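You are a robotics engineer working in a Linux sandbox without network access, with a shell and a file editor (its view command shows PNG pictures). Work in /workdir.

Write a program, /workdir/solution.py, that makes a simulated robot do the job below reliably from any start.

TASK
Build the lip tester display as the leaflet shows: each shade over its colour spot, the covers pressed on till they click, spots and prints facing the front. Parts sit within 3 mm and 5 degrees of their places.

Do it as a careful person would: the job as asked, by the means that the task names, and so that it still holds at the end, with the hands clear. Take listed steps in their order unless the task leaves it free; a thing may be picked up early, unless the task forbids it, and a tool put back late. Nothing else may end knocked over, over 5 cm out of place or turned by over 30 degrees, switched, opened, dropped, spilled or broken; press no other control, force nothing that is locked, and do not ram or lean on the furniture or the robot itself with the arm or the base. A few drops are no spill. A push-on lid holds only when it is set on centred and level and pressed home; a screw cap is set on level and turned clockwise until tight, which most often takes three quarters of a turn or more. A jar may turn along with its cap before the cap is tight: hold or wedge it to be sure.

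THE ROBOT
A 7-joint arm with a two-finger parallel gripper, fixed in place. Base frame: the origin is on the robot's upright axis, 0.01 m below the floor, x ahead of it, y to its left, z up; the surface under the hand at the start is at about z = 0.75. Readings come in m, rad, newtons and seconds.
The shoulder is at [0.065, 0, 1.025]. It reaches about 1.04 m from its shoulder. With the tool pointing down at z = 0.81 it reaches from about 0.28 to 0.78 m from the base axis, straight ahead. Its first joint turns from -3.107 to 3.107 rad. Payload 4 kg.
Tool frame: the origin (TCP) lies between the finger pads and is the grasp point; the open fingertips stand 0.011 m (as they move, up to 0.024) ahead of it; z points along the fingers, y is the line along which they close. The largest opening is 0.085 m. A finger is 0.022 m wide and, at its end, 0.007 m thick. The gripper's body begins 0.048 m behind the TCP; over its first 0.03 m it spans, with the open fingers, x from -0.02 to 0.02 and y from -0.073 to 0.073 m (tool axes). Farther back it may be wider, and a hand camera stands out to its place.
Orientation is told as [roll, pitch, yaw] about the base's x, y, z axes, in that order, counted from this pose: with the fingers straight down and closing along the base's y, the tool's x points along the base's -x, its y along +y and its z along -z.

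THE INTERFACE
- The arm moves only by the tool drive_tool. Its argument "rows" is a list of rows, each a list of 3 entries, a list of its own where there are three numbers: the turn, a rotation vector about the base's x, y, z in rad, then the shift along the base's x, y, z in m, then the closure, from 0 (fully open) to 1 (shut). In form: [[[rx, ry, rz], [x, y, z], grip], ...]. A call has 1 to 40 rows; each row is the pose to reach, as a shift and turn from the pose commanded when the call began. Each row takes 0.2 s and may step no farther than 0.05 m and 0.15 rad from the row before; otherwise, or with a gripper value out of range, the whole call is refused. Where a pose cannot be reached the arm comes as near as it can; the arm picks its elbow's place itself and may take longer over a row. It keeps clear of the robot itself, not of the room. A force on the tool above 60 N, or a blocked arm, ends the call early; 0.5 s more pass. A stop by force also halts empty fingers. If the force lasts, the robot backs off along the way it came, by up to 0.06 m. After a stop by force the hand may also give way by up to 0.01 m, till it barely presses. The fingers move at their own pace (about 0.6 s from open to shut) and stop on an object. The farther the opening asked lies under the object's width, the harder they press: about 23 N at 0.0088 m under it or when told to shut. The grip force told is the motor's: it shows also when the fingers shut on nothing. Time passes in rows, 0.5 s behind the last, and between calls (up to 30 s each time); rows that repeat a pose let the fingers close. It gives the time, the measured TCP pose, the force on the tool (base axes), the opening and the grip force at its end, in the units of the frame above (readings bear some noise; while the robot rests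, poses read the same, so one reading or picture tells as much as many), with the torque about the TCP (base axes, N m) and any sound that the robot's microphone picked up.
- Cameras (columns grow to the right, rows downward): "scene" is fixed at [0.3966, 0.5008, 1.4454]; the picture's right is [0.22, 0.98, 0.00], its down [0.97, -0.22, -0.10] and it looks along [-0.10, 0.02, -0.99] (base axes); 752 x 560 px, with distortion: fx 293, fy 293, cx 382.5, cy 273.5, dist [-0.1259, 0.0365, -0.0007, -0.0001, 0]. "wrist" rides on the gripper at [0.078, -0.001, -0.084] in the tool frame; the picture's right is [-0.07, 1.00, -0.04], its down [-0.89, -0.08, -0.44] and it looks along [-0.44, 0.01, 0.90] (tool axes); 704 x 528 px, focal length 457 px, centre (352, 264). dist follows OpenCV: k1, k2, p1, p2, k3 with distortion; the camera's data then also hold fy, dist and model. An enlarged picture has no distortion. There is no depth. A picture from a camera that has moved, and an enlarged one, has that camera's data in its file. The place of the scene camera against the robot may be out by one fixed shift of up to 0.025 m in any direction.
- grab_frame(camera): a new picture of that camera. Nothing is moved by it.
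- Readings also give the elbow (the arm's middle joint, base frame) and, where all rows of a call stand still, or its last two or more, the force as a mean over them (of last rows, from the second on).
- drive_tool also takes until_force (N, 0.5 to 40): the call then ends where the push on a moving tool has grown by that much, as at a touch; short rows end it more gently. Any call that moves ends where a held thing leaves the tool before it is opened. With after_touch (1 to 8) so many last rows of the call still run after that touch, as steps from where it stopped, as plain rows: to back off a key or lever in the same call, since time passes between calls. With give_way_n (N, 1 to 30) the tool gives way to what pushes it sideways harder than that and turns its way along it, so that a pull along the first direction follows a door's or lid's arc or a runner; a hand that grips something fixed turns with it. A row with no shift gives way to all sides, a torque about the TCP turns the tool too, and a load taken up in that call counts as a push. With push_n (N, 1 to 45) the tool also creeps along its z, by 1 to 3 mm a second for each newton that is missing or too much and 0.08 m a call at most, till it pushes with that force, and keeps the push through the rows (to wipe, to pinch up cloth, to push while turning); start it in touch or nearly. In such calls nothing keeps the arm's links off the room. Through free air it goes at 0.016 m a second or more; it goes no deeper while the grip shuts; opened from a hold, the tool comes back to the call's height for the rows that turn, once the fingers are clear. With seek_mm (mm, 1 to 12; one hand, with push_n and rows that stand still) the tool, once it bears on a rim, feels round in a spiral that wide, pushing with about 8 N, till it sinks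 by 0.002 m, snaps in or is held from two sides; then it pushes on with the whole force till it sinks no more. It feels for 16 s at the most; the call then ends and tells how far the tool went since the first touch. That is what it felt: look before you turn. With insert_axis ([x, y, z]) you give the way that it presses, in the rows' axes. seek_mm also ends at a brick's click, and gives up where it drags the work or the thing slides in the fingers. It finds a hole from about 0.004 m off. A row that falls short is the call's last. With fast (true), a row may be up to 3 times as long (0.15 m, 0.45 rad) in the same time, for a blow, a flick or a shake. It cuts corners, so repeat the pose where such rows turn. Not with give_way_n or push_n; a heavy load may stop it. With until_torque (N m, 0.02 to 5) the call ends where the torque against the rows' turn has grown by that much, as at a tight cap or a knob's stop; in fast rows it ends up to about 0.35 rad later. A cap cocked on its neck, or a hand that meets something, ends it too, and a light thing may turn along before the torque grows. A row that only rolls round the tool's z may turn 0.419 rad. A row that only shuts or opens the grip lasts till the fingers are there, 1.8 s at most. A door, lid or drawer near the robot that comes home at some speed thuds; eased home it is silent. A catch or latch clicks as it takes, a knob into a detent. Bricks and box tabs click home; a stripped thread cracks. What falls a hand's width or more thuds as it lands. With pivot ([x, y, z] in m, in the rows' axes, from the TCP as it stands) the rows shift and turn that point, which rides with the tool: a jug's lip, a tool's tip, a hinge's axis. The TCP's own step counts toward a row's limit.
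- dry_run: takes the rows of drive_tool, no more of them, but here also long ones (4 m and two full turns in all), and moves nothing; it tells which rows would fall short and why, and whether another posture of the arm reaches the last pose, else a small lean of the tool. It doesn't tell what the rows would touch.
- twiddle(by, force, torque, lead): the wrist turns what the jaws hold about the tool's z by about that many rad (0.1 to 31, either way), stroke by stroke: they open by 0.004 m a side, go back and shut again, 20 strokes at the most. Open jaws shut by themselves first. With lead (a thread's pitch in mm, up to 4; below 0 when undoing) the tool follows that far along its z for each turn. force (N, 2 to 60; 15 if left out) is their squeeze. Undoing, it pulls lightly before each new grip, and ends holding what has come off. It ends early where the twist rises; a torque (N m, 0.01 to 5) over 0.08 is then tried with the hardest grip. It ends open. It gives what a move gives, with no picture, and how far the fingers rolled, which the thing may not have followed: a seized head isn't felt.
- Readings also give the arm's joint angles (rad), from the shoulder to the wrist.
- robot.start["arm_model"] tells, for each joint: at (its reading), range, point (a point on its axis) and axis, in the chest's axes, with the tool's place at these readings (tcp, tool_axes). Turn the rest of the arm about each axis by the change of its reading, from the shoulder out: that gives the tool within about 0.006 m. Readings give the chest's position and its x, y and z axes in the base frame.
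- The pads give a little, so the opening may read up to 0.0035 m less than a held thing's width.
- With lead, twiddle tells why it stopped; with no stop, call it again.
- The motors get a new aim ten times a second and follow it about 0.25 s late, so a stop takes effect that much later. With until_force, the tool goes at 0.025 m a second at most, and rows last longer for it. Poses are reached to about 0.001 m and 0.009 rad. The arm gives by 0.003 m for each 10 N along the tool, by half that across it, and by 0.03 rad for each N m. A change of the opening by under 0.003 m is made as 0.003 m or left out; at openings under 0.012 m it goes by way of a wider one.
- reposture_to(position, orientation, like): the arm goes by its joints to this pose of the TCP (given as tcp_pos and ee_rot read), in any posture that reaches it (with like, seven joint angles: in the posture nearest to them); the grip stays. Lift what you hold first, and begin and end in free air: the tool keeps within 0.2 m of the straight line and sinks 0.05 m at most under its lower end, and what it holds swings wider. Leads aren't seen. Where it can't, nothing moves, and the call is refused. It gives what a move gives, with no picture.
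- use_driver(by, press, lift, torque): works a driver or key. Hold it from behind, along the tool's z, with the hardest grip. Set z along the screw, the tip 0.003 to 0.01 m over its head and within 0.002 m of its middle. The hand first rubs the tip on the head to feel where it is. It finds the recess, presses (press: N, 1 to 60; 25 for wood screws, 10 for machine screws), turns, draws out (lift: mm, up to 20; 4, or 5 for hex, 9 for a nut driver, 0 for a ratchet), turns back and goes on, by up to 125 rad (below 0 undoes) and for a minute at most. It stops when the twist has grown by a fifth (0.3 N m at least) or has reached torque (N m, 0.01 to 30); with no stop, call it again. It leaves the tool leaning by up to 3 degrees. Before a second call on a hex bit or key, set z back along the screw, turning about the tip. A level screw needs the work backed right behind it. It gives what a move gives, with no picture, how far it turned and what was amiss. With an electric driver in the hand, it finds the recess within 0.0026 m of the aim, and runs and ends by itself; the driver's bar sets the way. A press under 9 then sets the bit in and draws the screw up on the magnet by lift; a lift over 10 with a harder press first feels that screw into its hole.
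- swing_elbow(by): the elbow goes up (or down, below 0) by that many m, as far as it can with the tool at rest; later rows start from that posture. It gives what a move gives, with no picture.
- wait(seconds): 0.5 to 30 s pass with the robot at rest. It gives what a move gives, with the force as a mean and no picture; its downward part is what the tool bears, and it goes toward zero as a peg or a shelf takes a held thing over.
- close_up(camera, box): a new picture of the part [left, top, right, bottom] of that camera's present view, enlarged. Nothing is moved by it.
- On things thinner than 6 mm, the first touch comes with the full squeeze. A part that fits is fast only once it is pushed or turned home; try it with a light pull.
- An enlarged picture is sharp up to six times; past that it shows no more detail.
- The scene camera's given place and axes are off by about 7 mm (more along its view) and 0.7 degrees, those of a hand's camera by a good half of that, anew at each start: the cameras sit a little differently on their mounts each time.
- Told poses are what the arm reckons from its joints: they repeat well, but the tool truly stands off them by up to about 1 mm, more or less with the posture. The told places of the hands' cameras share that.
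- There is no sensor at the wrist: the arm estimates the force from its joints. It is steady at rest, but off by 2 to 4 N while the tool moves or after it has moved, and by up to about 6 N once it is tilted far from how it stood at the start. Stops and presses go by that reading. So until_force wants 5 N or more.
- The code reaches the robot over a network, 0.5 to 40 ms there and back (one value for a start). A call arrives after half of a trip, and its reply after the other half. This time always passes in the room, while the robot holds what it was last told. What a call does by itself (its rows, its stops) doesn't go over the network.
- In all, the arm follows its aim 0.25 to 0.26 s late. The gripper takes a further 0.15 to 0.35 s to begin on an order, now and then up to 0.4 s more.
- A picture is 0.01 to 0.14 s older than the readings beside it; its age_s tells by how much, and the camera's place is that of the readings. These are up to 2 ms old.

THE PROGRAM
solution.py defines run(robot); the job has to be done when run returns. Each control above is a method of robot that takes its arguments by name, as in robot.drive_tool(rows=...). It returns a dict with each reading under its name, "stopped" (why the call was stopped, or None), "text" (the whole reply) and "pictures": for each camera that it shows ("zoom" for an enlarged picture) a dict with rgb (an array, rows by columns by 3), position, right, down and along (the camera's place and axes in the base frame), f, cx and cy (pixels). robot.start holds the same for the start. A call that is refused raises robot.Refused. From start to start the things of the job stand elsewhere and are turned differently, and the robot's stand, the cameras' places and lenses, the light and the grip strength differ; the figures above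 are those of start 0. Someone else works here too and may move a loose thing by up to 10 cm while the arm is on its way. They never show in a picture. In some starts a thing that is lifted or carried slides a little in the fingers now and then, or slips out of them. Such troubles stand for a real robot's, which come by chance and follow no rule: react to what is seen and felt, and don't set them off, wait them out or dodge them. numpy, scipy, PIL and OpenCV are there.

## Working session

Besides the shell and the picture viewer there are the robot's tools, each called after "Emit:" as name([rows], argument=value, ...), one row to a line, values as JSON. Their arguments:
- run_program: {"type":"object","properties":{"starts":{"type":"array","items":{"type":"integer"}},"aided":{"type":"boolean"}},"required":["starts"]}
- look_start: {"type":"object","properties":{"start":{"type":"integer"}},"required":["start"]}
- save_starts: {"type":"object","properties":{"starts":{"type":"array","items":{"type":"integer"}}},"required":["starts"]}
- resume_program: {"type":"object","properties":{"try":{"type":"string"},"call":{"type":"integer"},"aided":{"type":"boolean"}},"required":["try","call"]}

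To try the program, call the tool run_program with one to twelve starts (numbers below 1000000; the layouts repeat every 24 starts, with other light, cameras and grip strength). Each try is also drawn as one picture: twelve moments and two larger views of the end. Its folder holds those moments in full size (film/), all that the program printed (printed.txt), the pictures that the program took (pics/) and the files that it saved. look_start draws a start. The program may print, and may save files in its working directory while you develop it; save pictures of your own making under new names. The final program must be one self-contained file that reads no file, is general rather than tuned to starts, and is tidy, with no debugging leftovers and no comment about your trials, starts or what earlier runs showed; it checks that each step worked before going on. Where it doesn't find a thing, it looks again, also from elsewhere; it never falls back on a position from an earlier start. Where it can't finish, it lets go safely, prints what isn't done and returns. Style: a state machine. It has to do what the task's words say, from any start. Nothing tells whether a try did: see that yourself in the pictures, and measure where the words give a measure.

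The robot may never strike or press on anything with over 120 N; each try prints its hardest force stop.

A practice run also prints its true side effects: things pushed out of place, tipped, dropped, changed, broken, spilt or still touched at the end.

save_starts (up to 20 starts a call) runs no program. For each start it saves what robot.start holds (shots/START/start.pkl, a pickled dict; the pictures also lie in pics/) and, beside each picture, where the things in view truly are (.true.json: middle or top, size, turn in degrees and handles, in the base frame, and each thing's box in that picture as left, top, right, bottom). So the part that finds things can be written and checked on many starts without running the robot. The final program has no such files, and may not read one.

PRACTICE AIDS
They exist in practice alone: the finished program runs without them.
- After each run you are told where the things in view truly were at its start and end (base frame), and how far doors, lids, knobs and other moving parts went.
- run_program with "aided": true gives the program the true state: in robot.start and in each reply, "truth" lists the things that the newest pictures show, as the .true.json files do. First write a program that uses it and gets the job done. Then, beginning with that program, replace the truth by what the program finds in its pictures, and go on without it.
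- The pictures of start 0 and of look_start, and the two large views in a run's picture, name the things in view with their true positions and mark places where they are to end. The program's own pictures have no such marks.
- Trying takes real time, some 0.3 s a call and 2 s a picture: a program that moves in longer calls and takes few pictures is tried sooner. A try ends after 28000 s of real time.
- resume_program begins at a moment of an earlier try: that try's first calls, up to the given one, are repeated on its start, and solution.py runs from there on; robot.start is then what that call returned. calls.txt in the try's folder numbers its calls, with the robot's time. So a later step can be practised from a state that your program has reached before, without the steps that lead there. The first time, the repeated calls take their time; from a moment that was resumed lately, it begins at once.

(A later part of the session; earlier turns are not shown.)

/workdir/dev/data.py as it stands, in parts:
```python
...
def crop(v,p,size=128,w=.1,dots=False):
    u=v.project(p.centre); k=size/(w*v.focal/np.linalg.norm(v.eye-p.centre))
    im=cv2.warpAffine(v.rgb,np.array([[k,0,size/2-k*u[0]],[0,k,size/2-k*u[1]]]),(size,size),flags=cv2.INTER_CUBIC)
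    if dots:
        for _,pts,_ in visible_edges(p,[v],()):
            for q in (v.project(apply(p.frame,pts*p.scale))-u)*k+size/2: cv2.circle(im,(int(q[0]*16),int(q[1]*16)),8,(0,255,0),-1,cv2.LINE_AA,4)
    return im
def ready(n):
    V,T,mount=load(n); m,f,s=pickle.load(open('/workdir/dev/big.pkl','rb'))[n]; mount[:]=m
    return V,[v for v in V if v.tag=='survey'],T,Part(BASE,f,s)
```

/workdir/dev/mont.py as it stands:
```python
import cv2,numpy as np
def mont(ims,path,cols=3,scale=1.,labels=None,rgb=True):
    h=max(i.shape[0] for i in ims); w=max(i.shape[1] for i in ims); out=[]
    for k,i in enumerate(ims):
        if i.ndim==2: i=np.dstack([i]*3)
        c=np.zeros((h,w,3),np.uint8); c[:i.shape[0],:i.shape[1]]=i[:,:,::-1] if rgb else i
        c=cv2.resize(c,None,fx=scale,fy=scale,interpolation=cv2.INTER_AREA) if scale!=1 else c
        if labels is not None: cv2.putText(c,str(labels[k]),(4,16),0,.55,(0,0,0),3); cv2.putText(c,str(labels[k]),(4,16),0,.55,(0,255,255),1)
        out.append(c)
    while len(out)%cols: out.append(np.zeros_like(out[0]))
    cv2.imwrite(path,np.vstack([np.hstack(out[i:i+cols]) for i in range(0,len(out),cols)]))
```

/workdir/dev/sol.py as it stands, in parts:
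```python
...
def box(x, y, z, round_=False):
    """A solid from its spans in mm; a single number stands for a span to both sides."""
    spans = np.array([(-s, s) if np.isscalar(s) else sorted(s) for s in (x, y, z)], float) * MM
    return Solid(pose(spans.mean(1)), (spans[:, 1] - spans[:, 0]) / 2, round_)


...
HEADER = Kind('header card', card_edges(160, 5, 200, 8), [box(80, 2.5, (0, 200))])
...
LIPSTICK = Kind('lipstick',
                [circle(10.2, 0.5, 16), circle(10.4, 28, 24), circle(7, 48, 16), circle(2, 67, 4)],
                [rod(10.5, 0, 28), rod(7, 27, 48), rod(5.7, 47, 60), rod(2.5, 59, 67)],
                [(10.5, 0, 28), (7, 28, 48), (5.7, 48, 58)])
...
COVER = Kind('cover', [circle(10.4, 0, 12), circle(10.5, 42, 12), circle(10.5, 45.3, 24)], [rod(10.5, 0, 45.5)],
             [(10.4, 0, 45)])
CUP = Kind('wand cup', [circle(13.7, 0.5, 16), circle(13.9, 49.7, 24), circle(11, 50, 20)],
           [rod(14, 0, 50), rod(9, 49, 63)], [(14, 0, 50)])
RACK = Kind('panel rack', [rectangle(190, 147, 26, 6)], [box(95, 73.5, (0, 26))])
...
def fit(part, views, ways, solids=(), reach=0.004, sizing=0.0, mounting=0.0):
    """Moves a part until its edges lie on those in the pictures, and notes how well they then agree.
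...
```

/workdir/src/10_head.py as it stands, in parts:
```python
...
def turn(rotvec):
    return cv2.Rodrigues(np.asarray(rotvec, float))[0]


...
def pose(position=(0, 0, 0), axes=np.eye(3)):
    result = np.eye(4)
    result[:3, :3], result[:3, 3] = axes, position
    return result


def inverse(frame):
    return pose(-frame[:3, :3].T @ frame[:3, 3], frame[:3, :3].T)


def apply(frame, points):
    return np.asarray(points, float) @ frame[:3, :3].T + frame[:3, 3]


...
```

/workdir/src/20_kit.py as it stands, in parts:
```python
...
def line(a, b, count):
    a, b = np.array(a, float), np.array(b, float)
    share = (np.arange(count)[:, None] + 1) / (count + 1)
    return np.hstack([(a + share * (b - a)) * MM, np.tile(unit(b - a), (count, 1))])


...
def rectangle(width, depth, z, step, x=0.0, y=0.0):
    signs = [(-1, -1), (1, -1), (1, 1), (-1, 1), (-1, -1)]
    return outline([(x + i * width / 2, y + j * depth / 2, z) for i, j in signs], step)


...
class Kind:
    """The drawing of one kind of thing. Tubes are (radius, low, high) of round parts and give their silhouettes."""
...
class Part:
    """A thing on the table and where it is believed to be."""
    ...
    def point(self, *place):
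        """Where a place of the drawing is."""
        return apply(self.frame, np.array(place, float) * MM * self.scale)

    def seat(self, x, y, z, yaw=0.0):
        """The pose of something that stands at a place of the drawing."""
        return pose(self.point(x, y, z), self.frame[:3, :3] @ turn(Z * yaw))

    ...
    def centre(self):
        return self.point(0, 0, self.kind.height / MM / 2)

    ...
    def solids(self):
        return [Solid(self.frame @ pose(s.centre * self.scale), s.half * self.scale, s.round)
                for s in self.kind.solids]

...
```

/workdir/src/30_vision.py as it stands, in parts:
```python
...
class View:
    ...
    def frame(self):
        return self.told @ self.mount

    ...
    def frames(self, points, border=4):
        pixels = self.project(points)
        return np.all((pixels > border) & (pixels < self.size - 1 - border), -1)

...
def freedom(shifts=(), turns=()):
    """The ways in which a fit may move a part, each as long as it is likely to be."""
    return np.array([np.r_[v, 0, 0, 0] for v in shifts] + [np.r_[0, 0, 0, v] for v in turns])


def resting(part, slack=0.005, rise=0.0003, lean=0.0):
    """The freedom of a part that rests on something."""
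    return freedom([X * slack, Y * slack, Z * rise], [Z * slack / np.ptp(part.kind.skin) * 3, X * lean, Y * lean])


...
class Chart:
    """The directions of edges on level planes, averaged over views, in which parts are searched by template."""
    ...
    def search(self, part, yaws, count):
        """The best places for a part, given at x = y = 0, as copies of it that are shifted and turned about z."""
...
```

View /tmp/a.png

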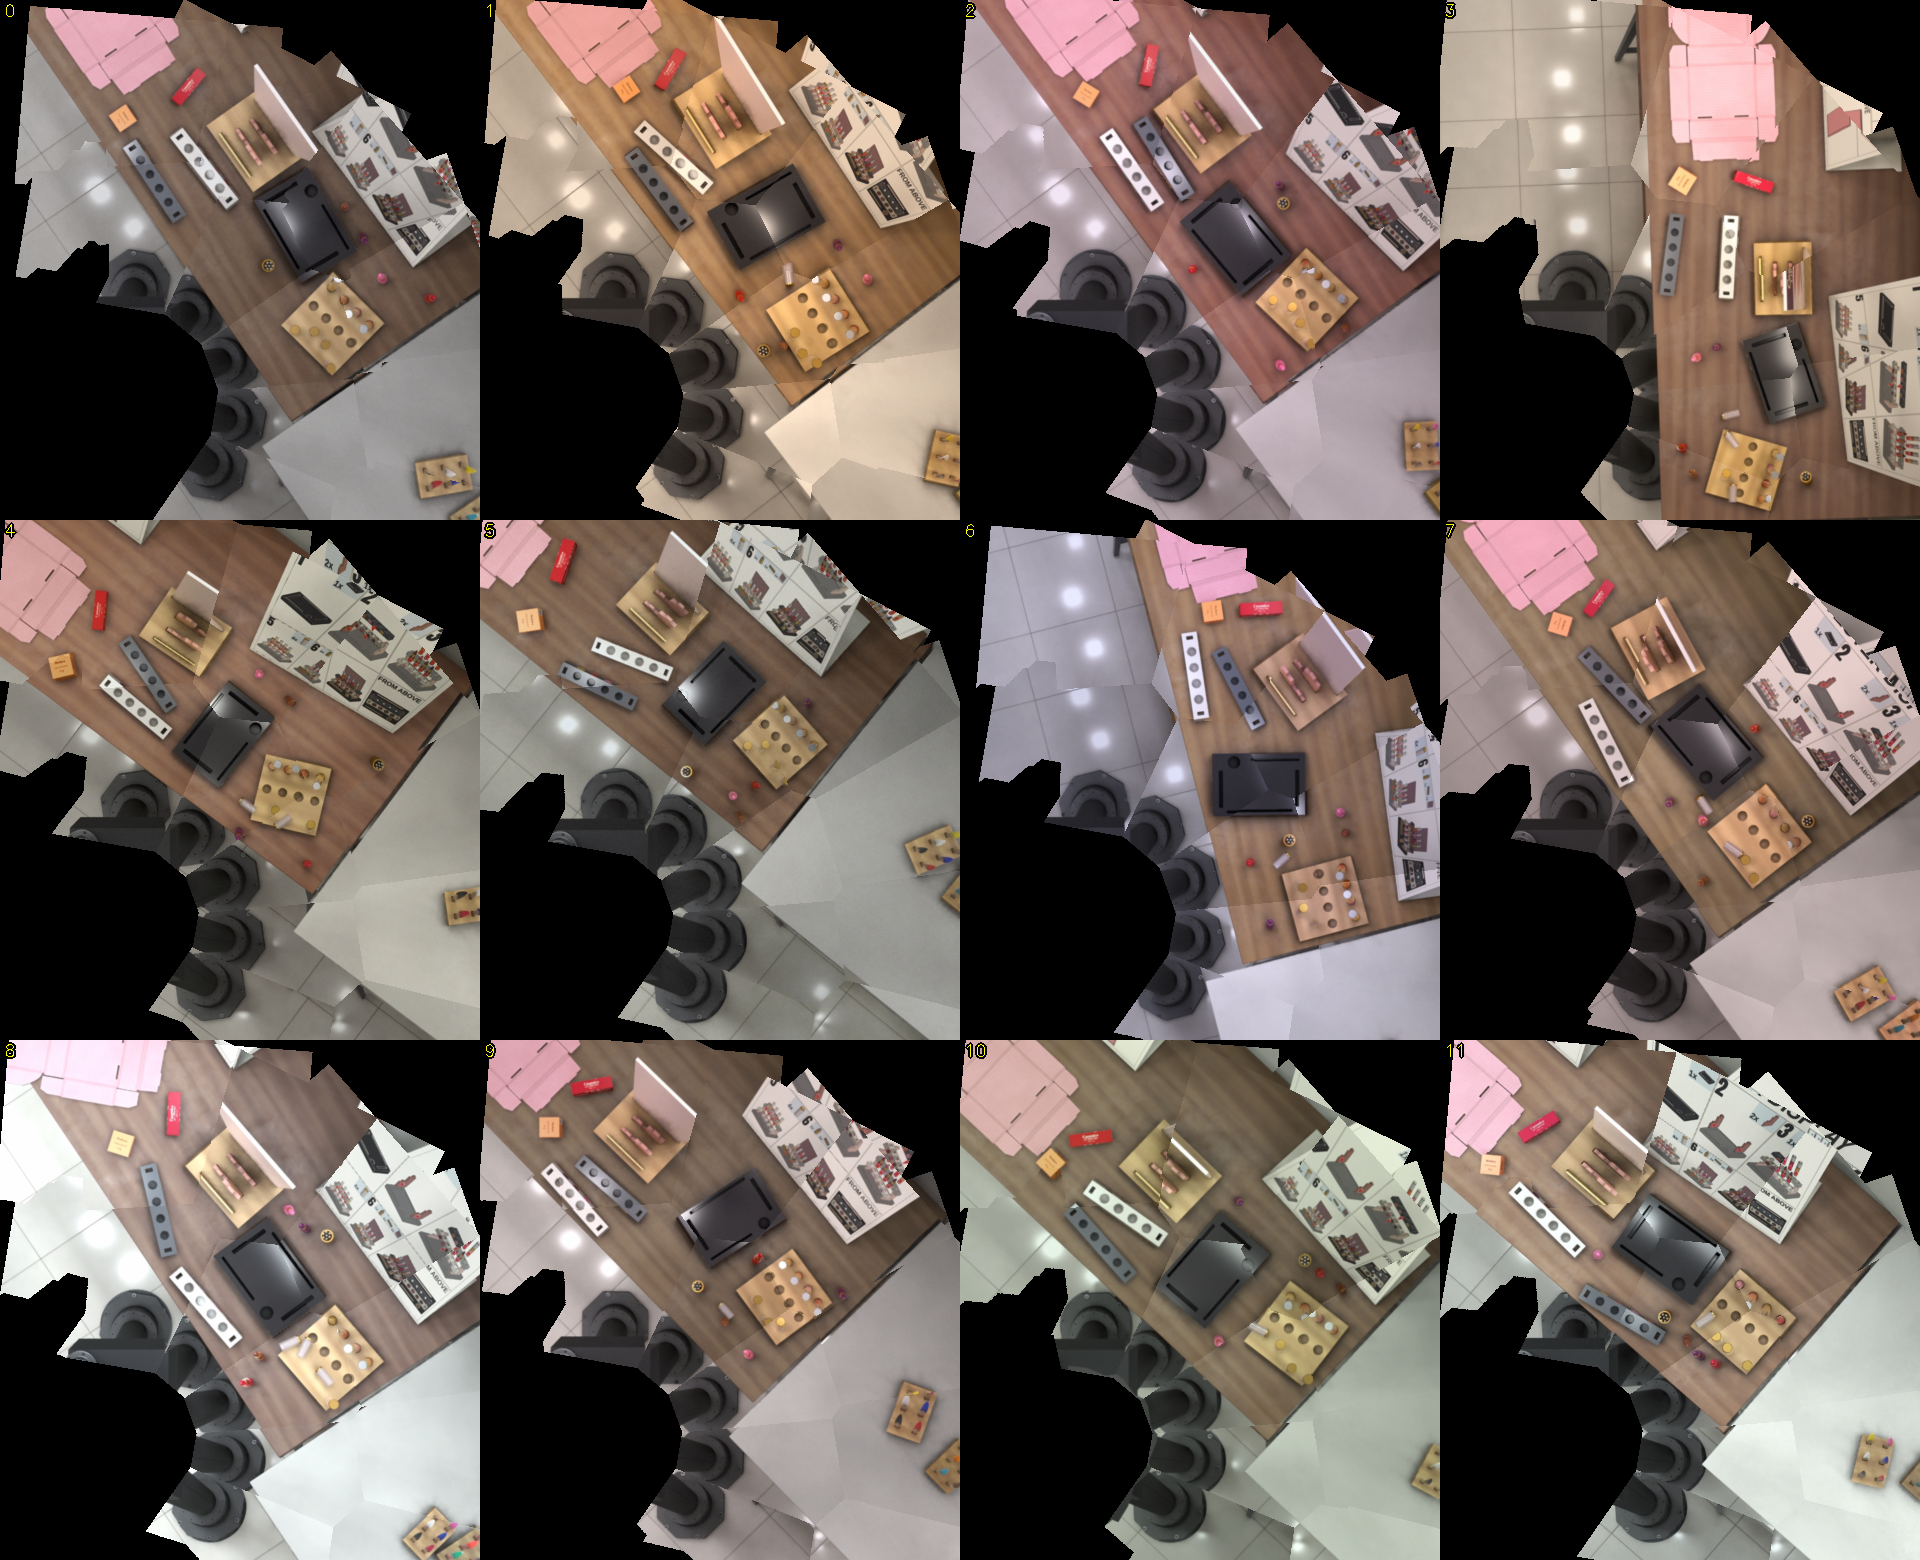

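View /tmp/b.png

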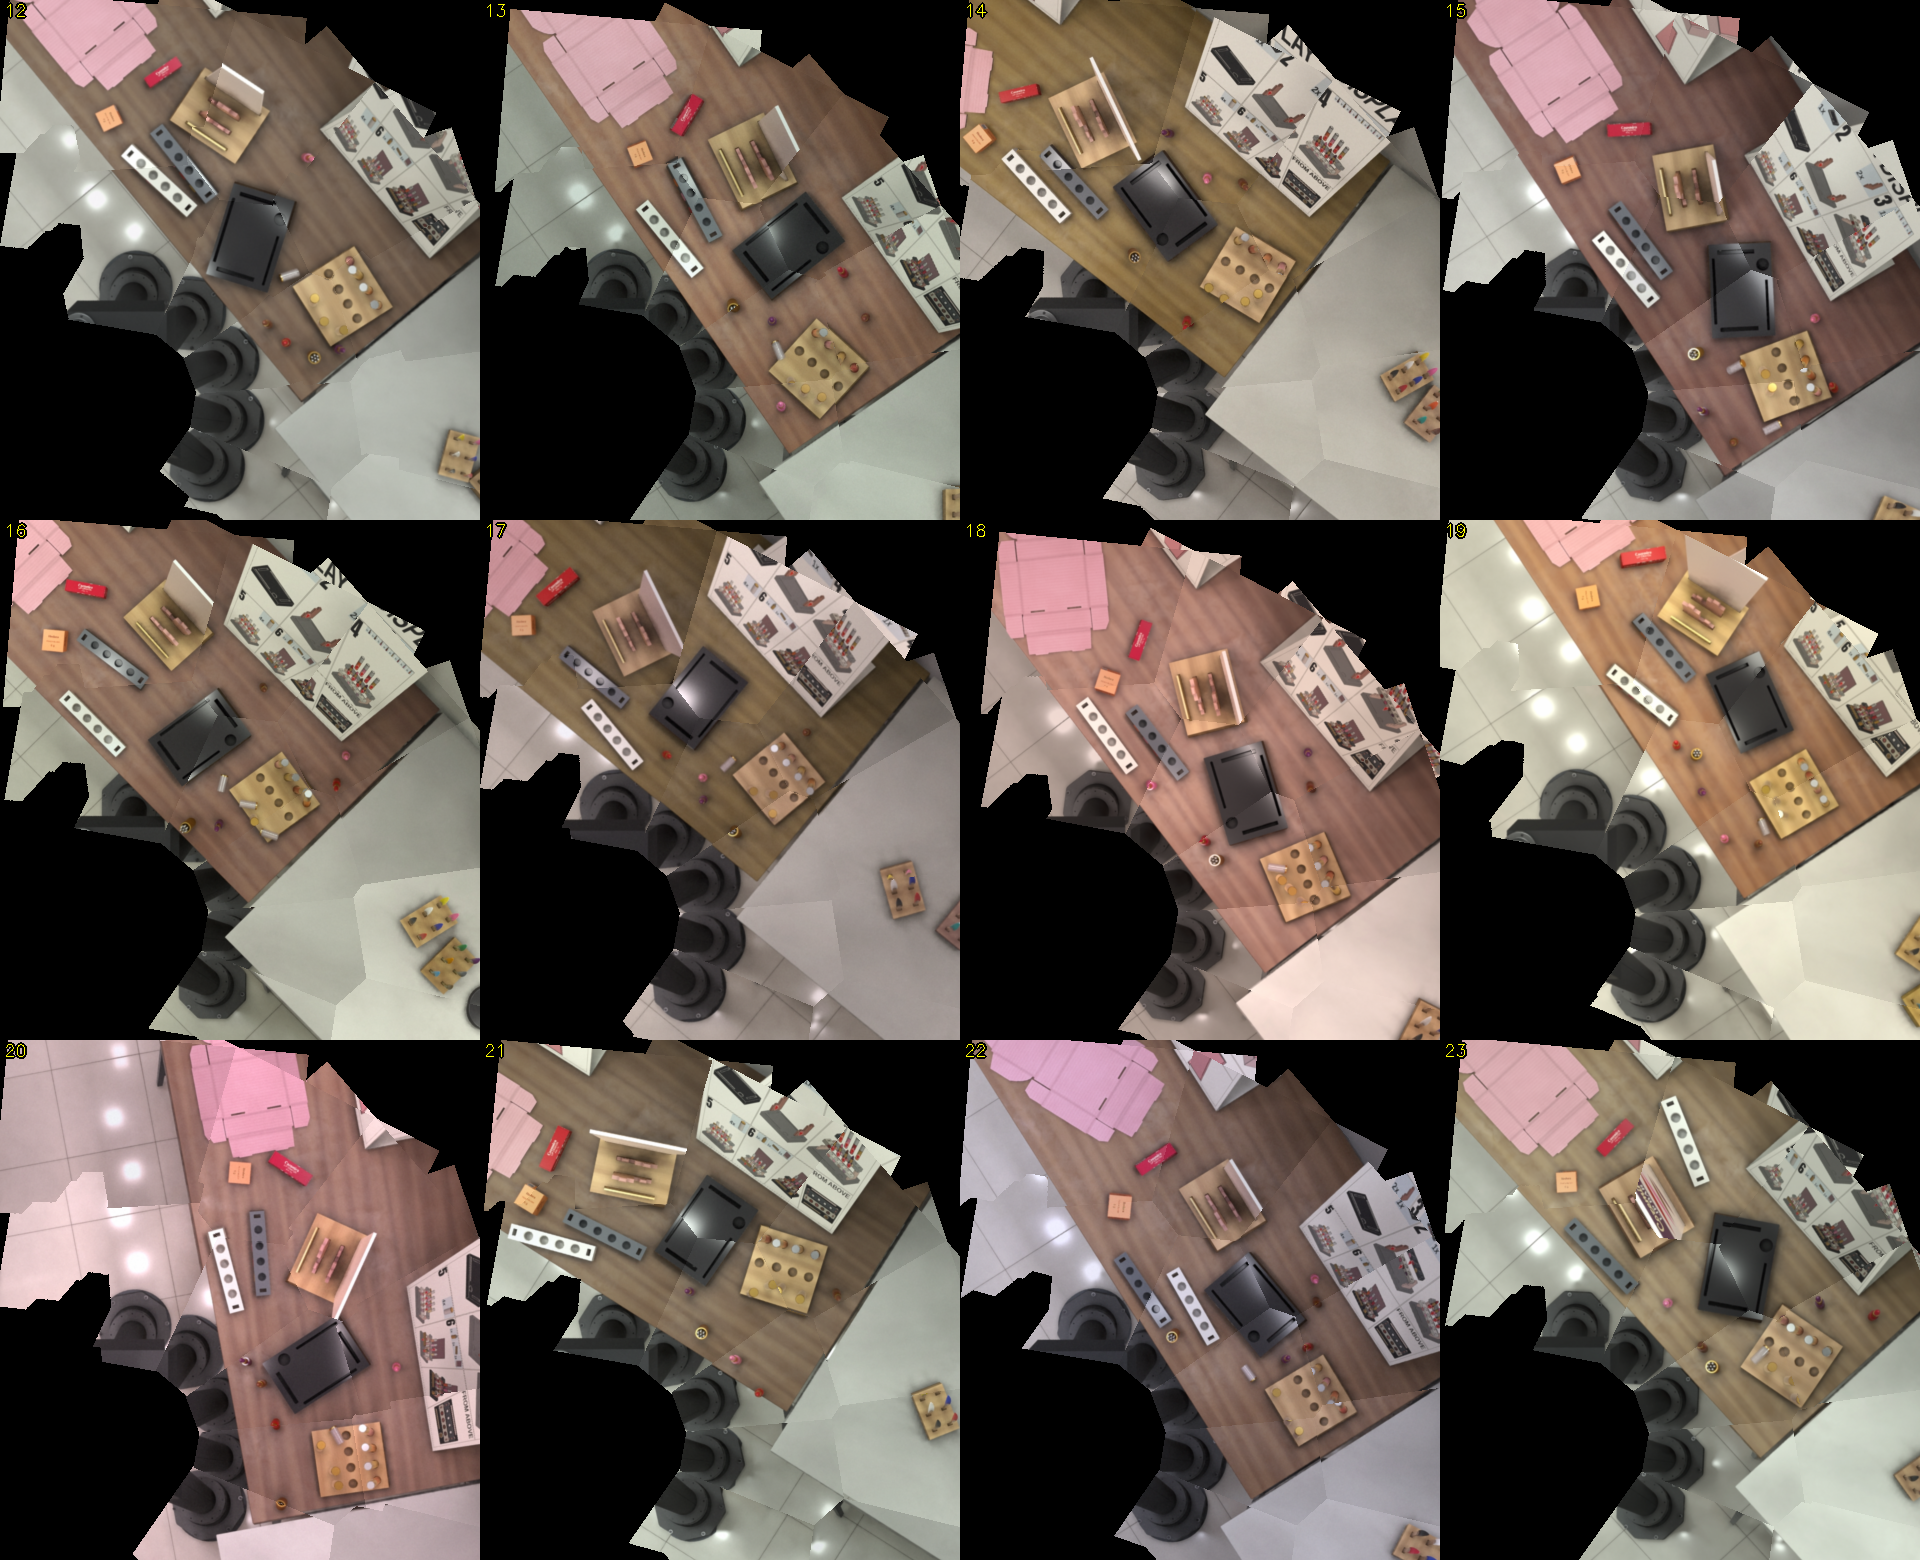

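```bash
cd /workdir/dev && cat > t8.py <<'E'
from data import *
R=[]
for n in range(24,48):
    V,S,T,b=ready(n); s=b.scale; z=b.frame[2,3]
    P=[t for t in T if 'panel' in t['name'] and 'side' in t['name']]; st=[t for t in T if t['name']=='price strip'][0]; hd=[t for t in T if t['name']=='header card'][0]
    c=(np.array(P[0]['centre'])+P[1]['centre'])/2; c[2]=z
    r=Part(RACK,pose(c,turn(Z*np.radians(st['yaw']))),s); row=[]
    for a,bb,d in (((-90,-73.5,26),(90,-73.5,26),-Y),((-90,73.5,26),(90,73.5,26),Y),((-95,-70,26),(-95,70,26),-X),((95,-70,26),(95,70,26),X)):
        k=Kind('e',[line(a,bb,40)],[box(95,73.5,(0,26))]); p=Part(k,r.frame,s); w=r.frame[:3,:3]@d
        VV=[v for v in V if (v.eye-p.point(*a))@w<0]
        fit(p,VV,freedom([w*.01]),Part(HEADER,r.seat(0,56,5),s).solids(),reach=.004); row.append((p.frame[:3,3]-c)@w/s*1e3 if p.match>.6 else np.nan)
    row+=[apply(inverse(r.frame),t['centre'])[1]/s*1e3 for t in (st,P[0],hd)]+[s]
    R.append(row)
R=np.array(R); print(R[np.argsort(R[:,-1])][::2]); print(np.nanmedian(R,0))
E
python3 t8.py
cat > t9.py <<'E'
from data import *
LOADED=Kind('x',[RACK.edges,line((-60,-56.5,43),(60,-56.5,43),16),rectangle(160,5,205,10,0,56.2)],RACK.solids)
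for n in range(24,48,int(sys.argv[1])):
    V,S,T,b=ready(n); s=b.scale; z=b.frame[2,3]; t0=time.time()
    ch=Chart(S,(-.2,-.45),(1.,1.),.002)
    for k,name,cnt in ((LIPSTICK,'matt lipstick',60),(CUP,'wand cup',20)):
        C=ch.search(Part(k,pose(Z*z),s),[0],cnt); t1=time.time()
        tr=np.array([t['centre'] for t in T if t['name']==name])
        m=[c.match for c in C]
        for c in C: fit(c,V,resting(c,.003),reach=.003)
        good=np.array([np.linalg.norm(tr-c.centre,axis=1).min()<.004 for c in C]); f=np.array([c.match for c in C])
        print(n,name[-4:],np.nonzero(good)[0],np.array(m)[good],f[good],'false',np.sort(f[~good])[::-1][:3],'%.1f %.1f'%(t1-t0,time.time()-t1))
E
python3 t9.py 3
```

```text
[[ -0.6    5.57   0.71   0.07 -55.93  19.68  56.73   0.94]
 [ -0.19    nan   0.68   0.22 -56.9   19.44  56.41   0.94]
 [  1.04   1.89  -0.19   0.66 -56.73  19.28  57.28   0.96]
 [ -0.72   2.58  -0.49   0.41 -56.47  19.3   56.47   0.97]
 [ -0.29   3.68  -0.59   1.31 -56.34  19.73  56.34   0.99]
 [  0.06   3.33   0.26   0.03 -56.62  19.31  56.62   1.01]
 [  0.51   2.73   1.28  -0.85 -56.03  19.71  57.     1.01]
 [ -0.17   3.7    0.59  -0.42 -56.76  19.51  56.76   1.02]
 [ -0.36   4.45  -0.33   0.87 -56.46  19.44  56.46   1.05]
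 [  0.3    2.78   0.76  -0.12 -56.73  19.61  55.92   1.06]
 [  0.33   2.82  -0.15   0.61 -56.44  19.46  56.44   1.07]
 [  0.37   2.49  -0.16   0.52 -56.36  19.21  56.36   1.08]]
[ -0.08   3.14   0.35   0.21 -56.47  19.46  56.52   1.01]
24 tick [0 2 3 5] [0.46 0.45 0.39 0.34] [0.73 0.77 0.72 0.76] false [0.37 0.37 0.33] 0.7 1.0
24  cup [0] [0.61] [0.85] false [0.31 0.27 0.23] 1.9 0.3
27 tick [ 2  3 14 17] [0.5  0.49 0.3  0.28] [0.75 0.72 0.61 0.54] false [0.62 0.38 0.32] 0.7 1.3
27  cup [0] [0.6] [0.77] false [0.41 0.31 0.26] 2.2 0.3
30 tick [0 1 2 6] [0.54 0.49 0.44 0.35] [0.85 0.8  0.76 0.74] false [0.34 0.33 0.32] 0.7 1.1
30  cup [0] [0.6] [0.87] false [0.3  0.3  0.28] 2.1 0.3
33 tick [ 0  1 16 21] [0.51 0.5  0.3  0.28] [0.73 0.68 0.67 0.74] false [0.45 0.35 0.32] 0.7 1.0
33  cup [0] [0.56] [0.83] false [0.4  0.31 0.28] 2.0 0.2
36 tick [ 0  3 22 27] [0.59 0.41 0.25 0.23] [0.75 0.76 0.73 0.63] false [0.42 0.33 0.31] 0.7 1.2
36  cup [0] [0.66] [0.82] false [0.46 0.28 0.25] 2.2 0.3
39 tick [ 1  3 19 58] [0.43 0.4  0.26 0.19] [0.69 0.79 0.53 0.67] false [0.36 0.34 0.31] 0.7 1.1
39  cup [0] [0.71] [0.81] false [0.26 0.25 0.22] 2.1 0.3
42 tick [ 4 12 14 16] [0.43 0.33 0.31 0.3 ] [0.75 0.78 0.75 0.8 ] false [0.43 0.39 0.33] 0.7 1.1
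42  cup [0] [0.71] [0.82] false [0.34 0.26 0.26] 2.1 0.3
45 tick [ 0  4 12 17] [0.55 0.4  0.35 0.29] [0.73 0.71 0.77 0.69] false [0.36 0.33 0.29] 0.7 1.1
45  cup [0] [0.61] [0.83] false [0.34 0.33 0.33] 2.1 0.2
```

```bash
cd /workdir/dev && cat > t10.py <<'E'
from data import *
ims=[]
for n in (28,32,40,39,47,31):
    V,S,T,b=ready(n)
    G=np.array([t['centre'] for t in T if t['name']=='sealed lip gloss']); c=G.mean(0); d=np.linalg.svd(G-c)[2][0]; w=np.cross(d,Z); w*=-np.sign(w@c)
    p=Part(COVER,pose(c+w*.11-Z*.05),1)
    VV=sorted([v for v in S if v.frames(p.centre[None],70)[0]],key=lambda v:np.linalg.norm(v.eye-p.centre))
    ims+=[crop(v,p,440,.26) for v in VV[:2]]
mont(ims,'/tmp/a.png',4)
E
python3 t10.py
```

```text
(no output)
```

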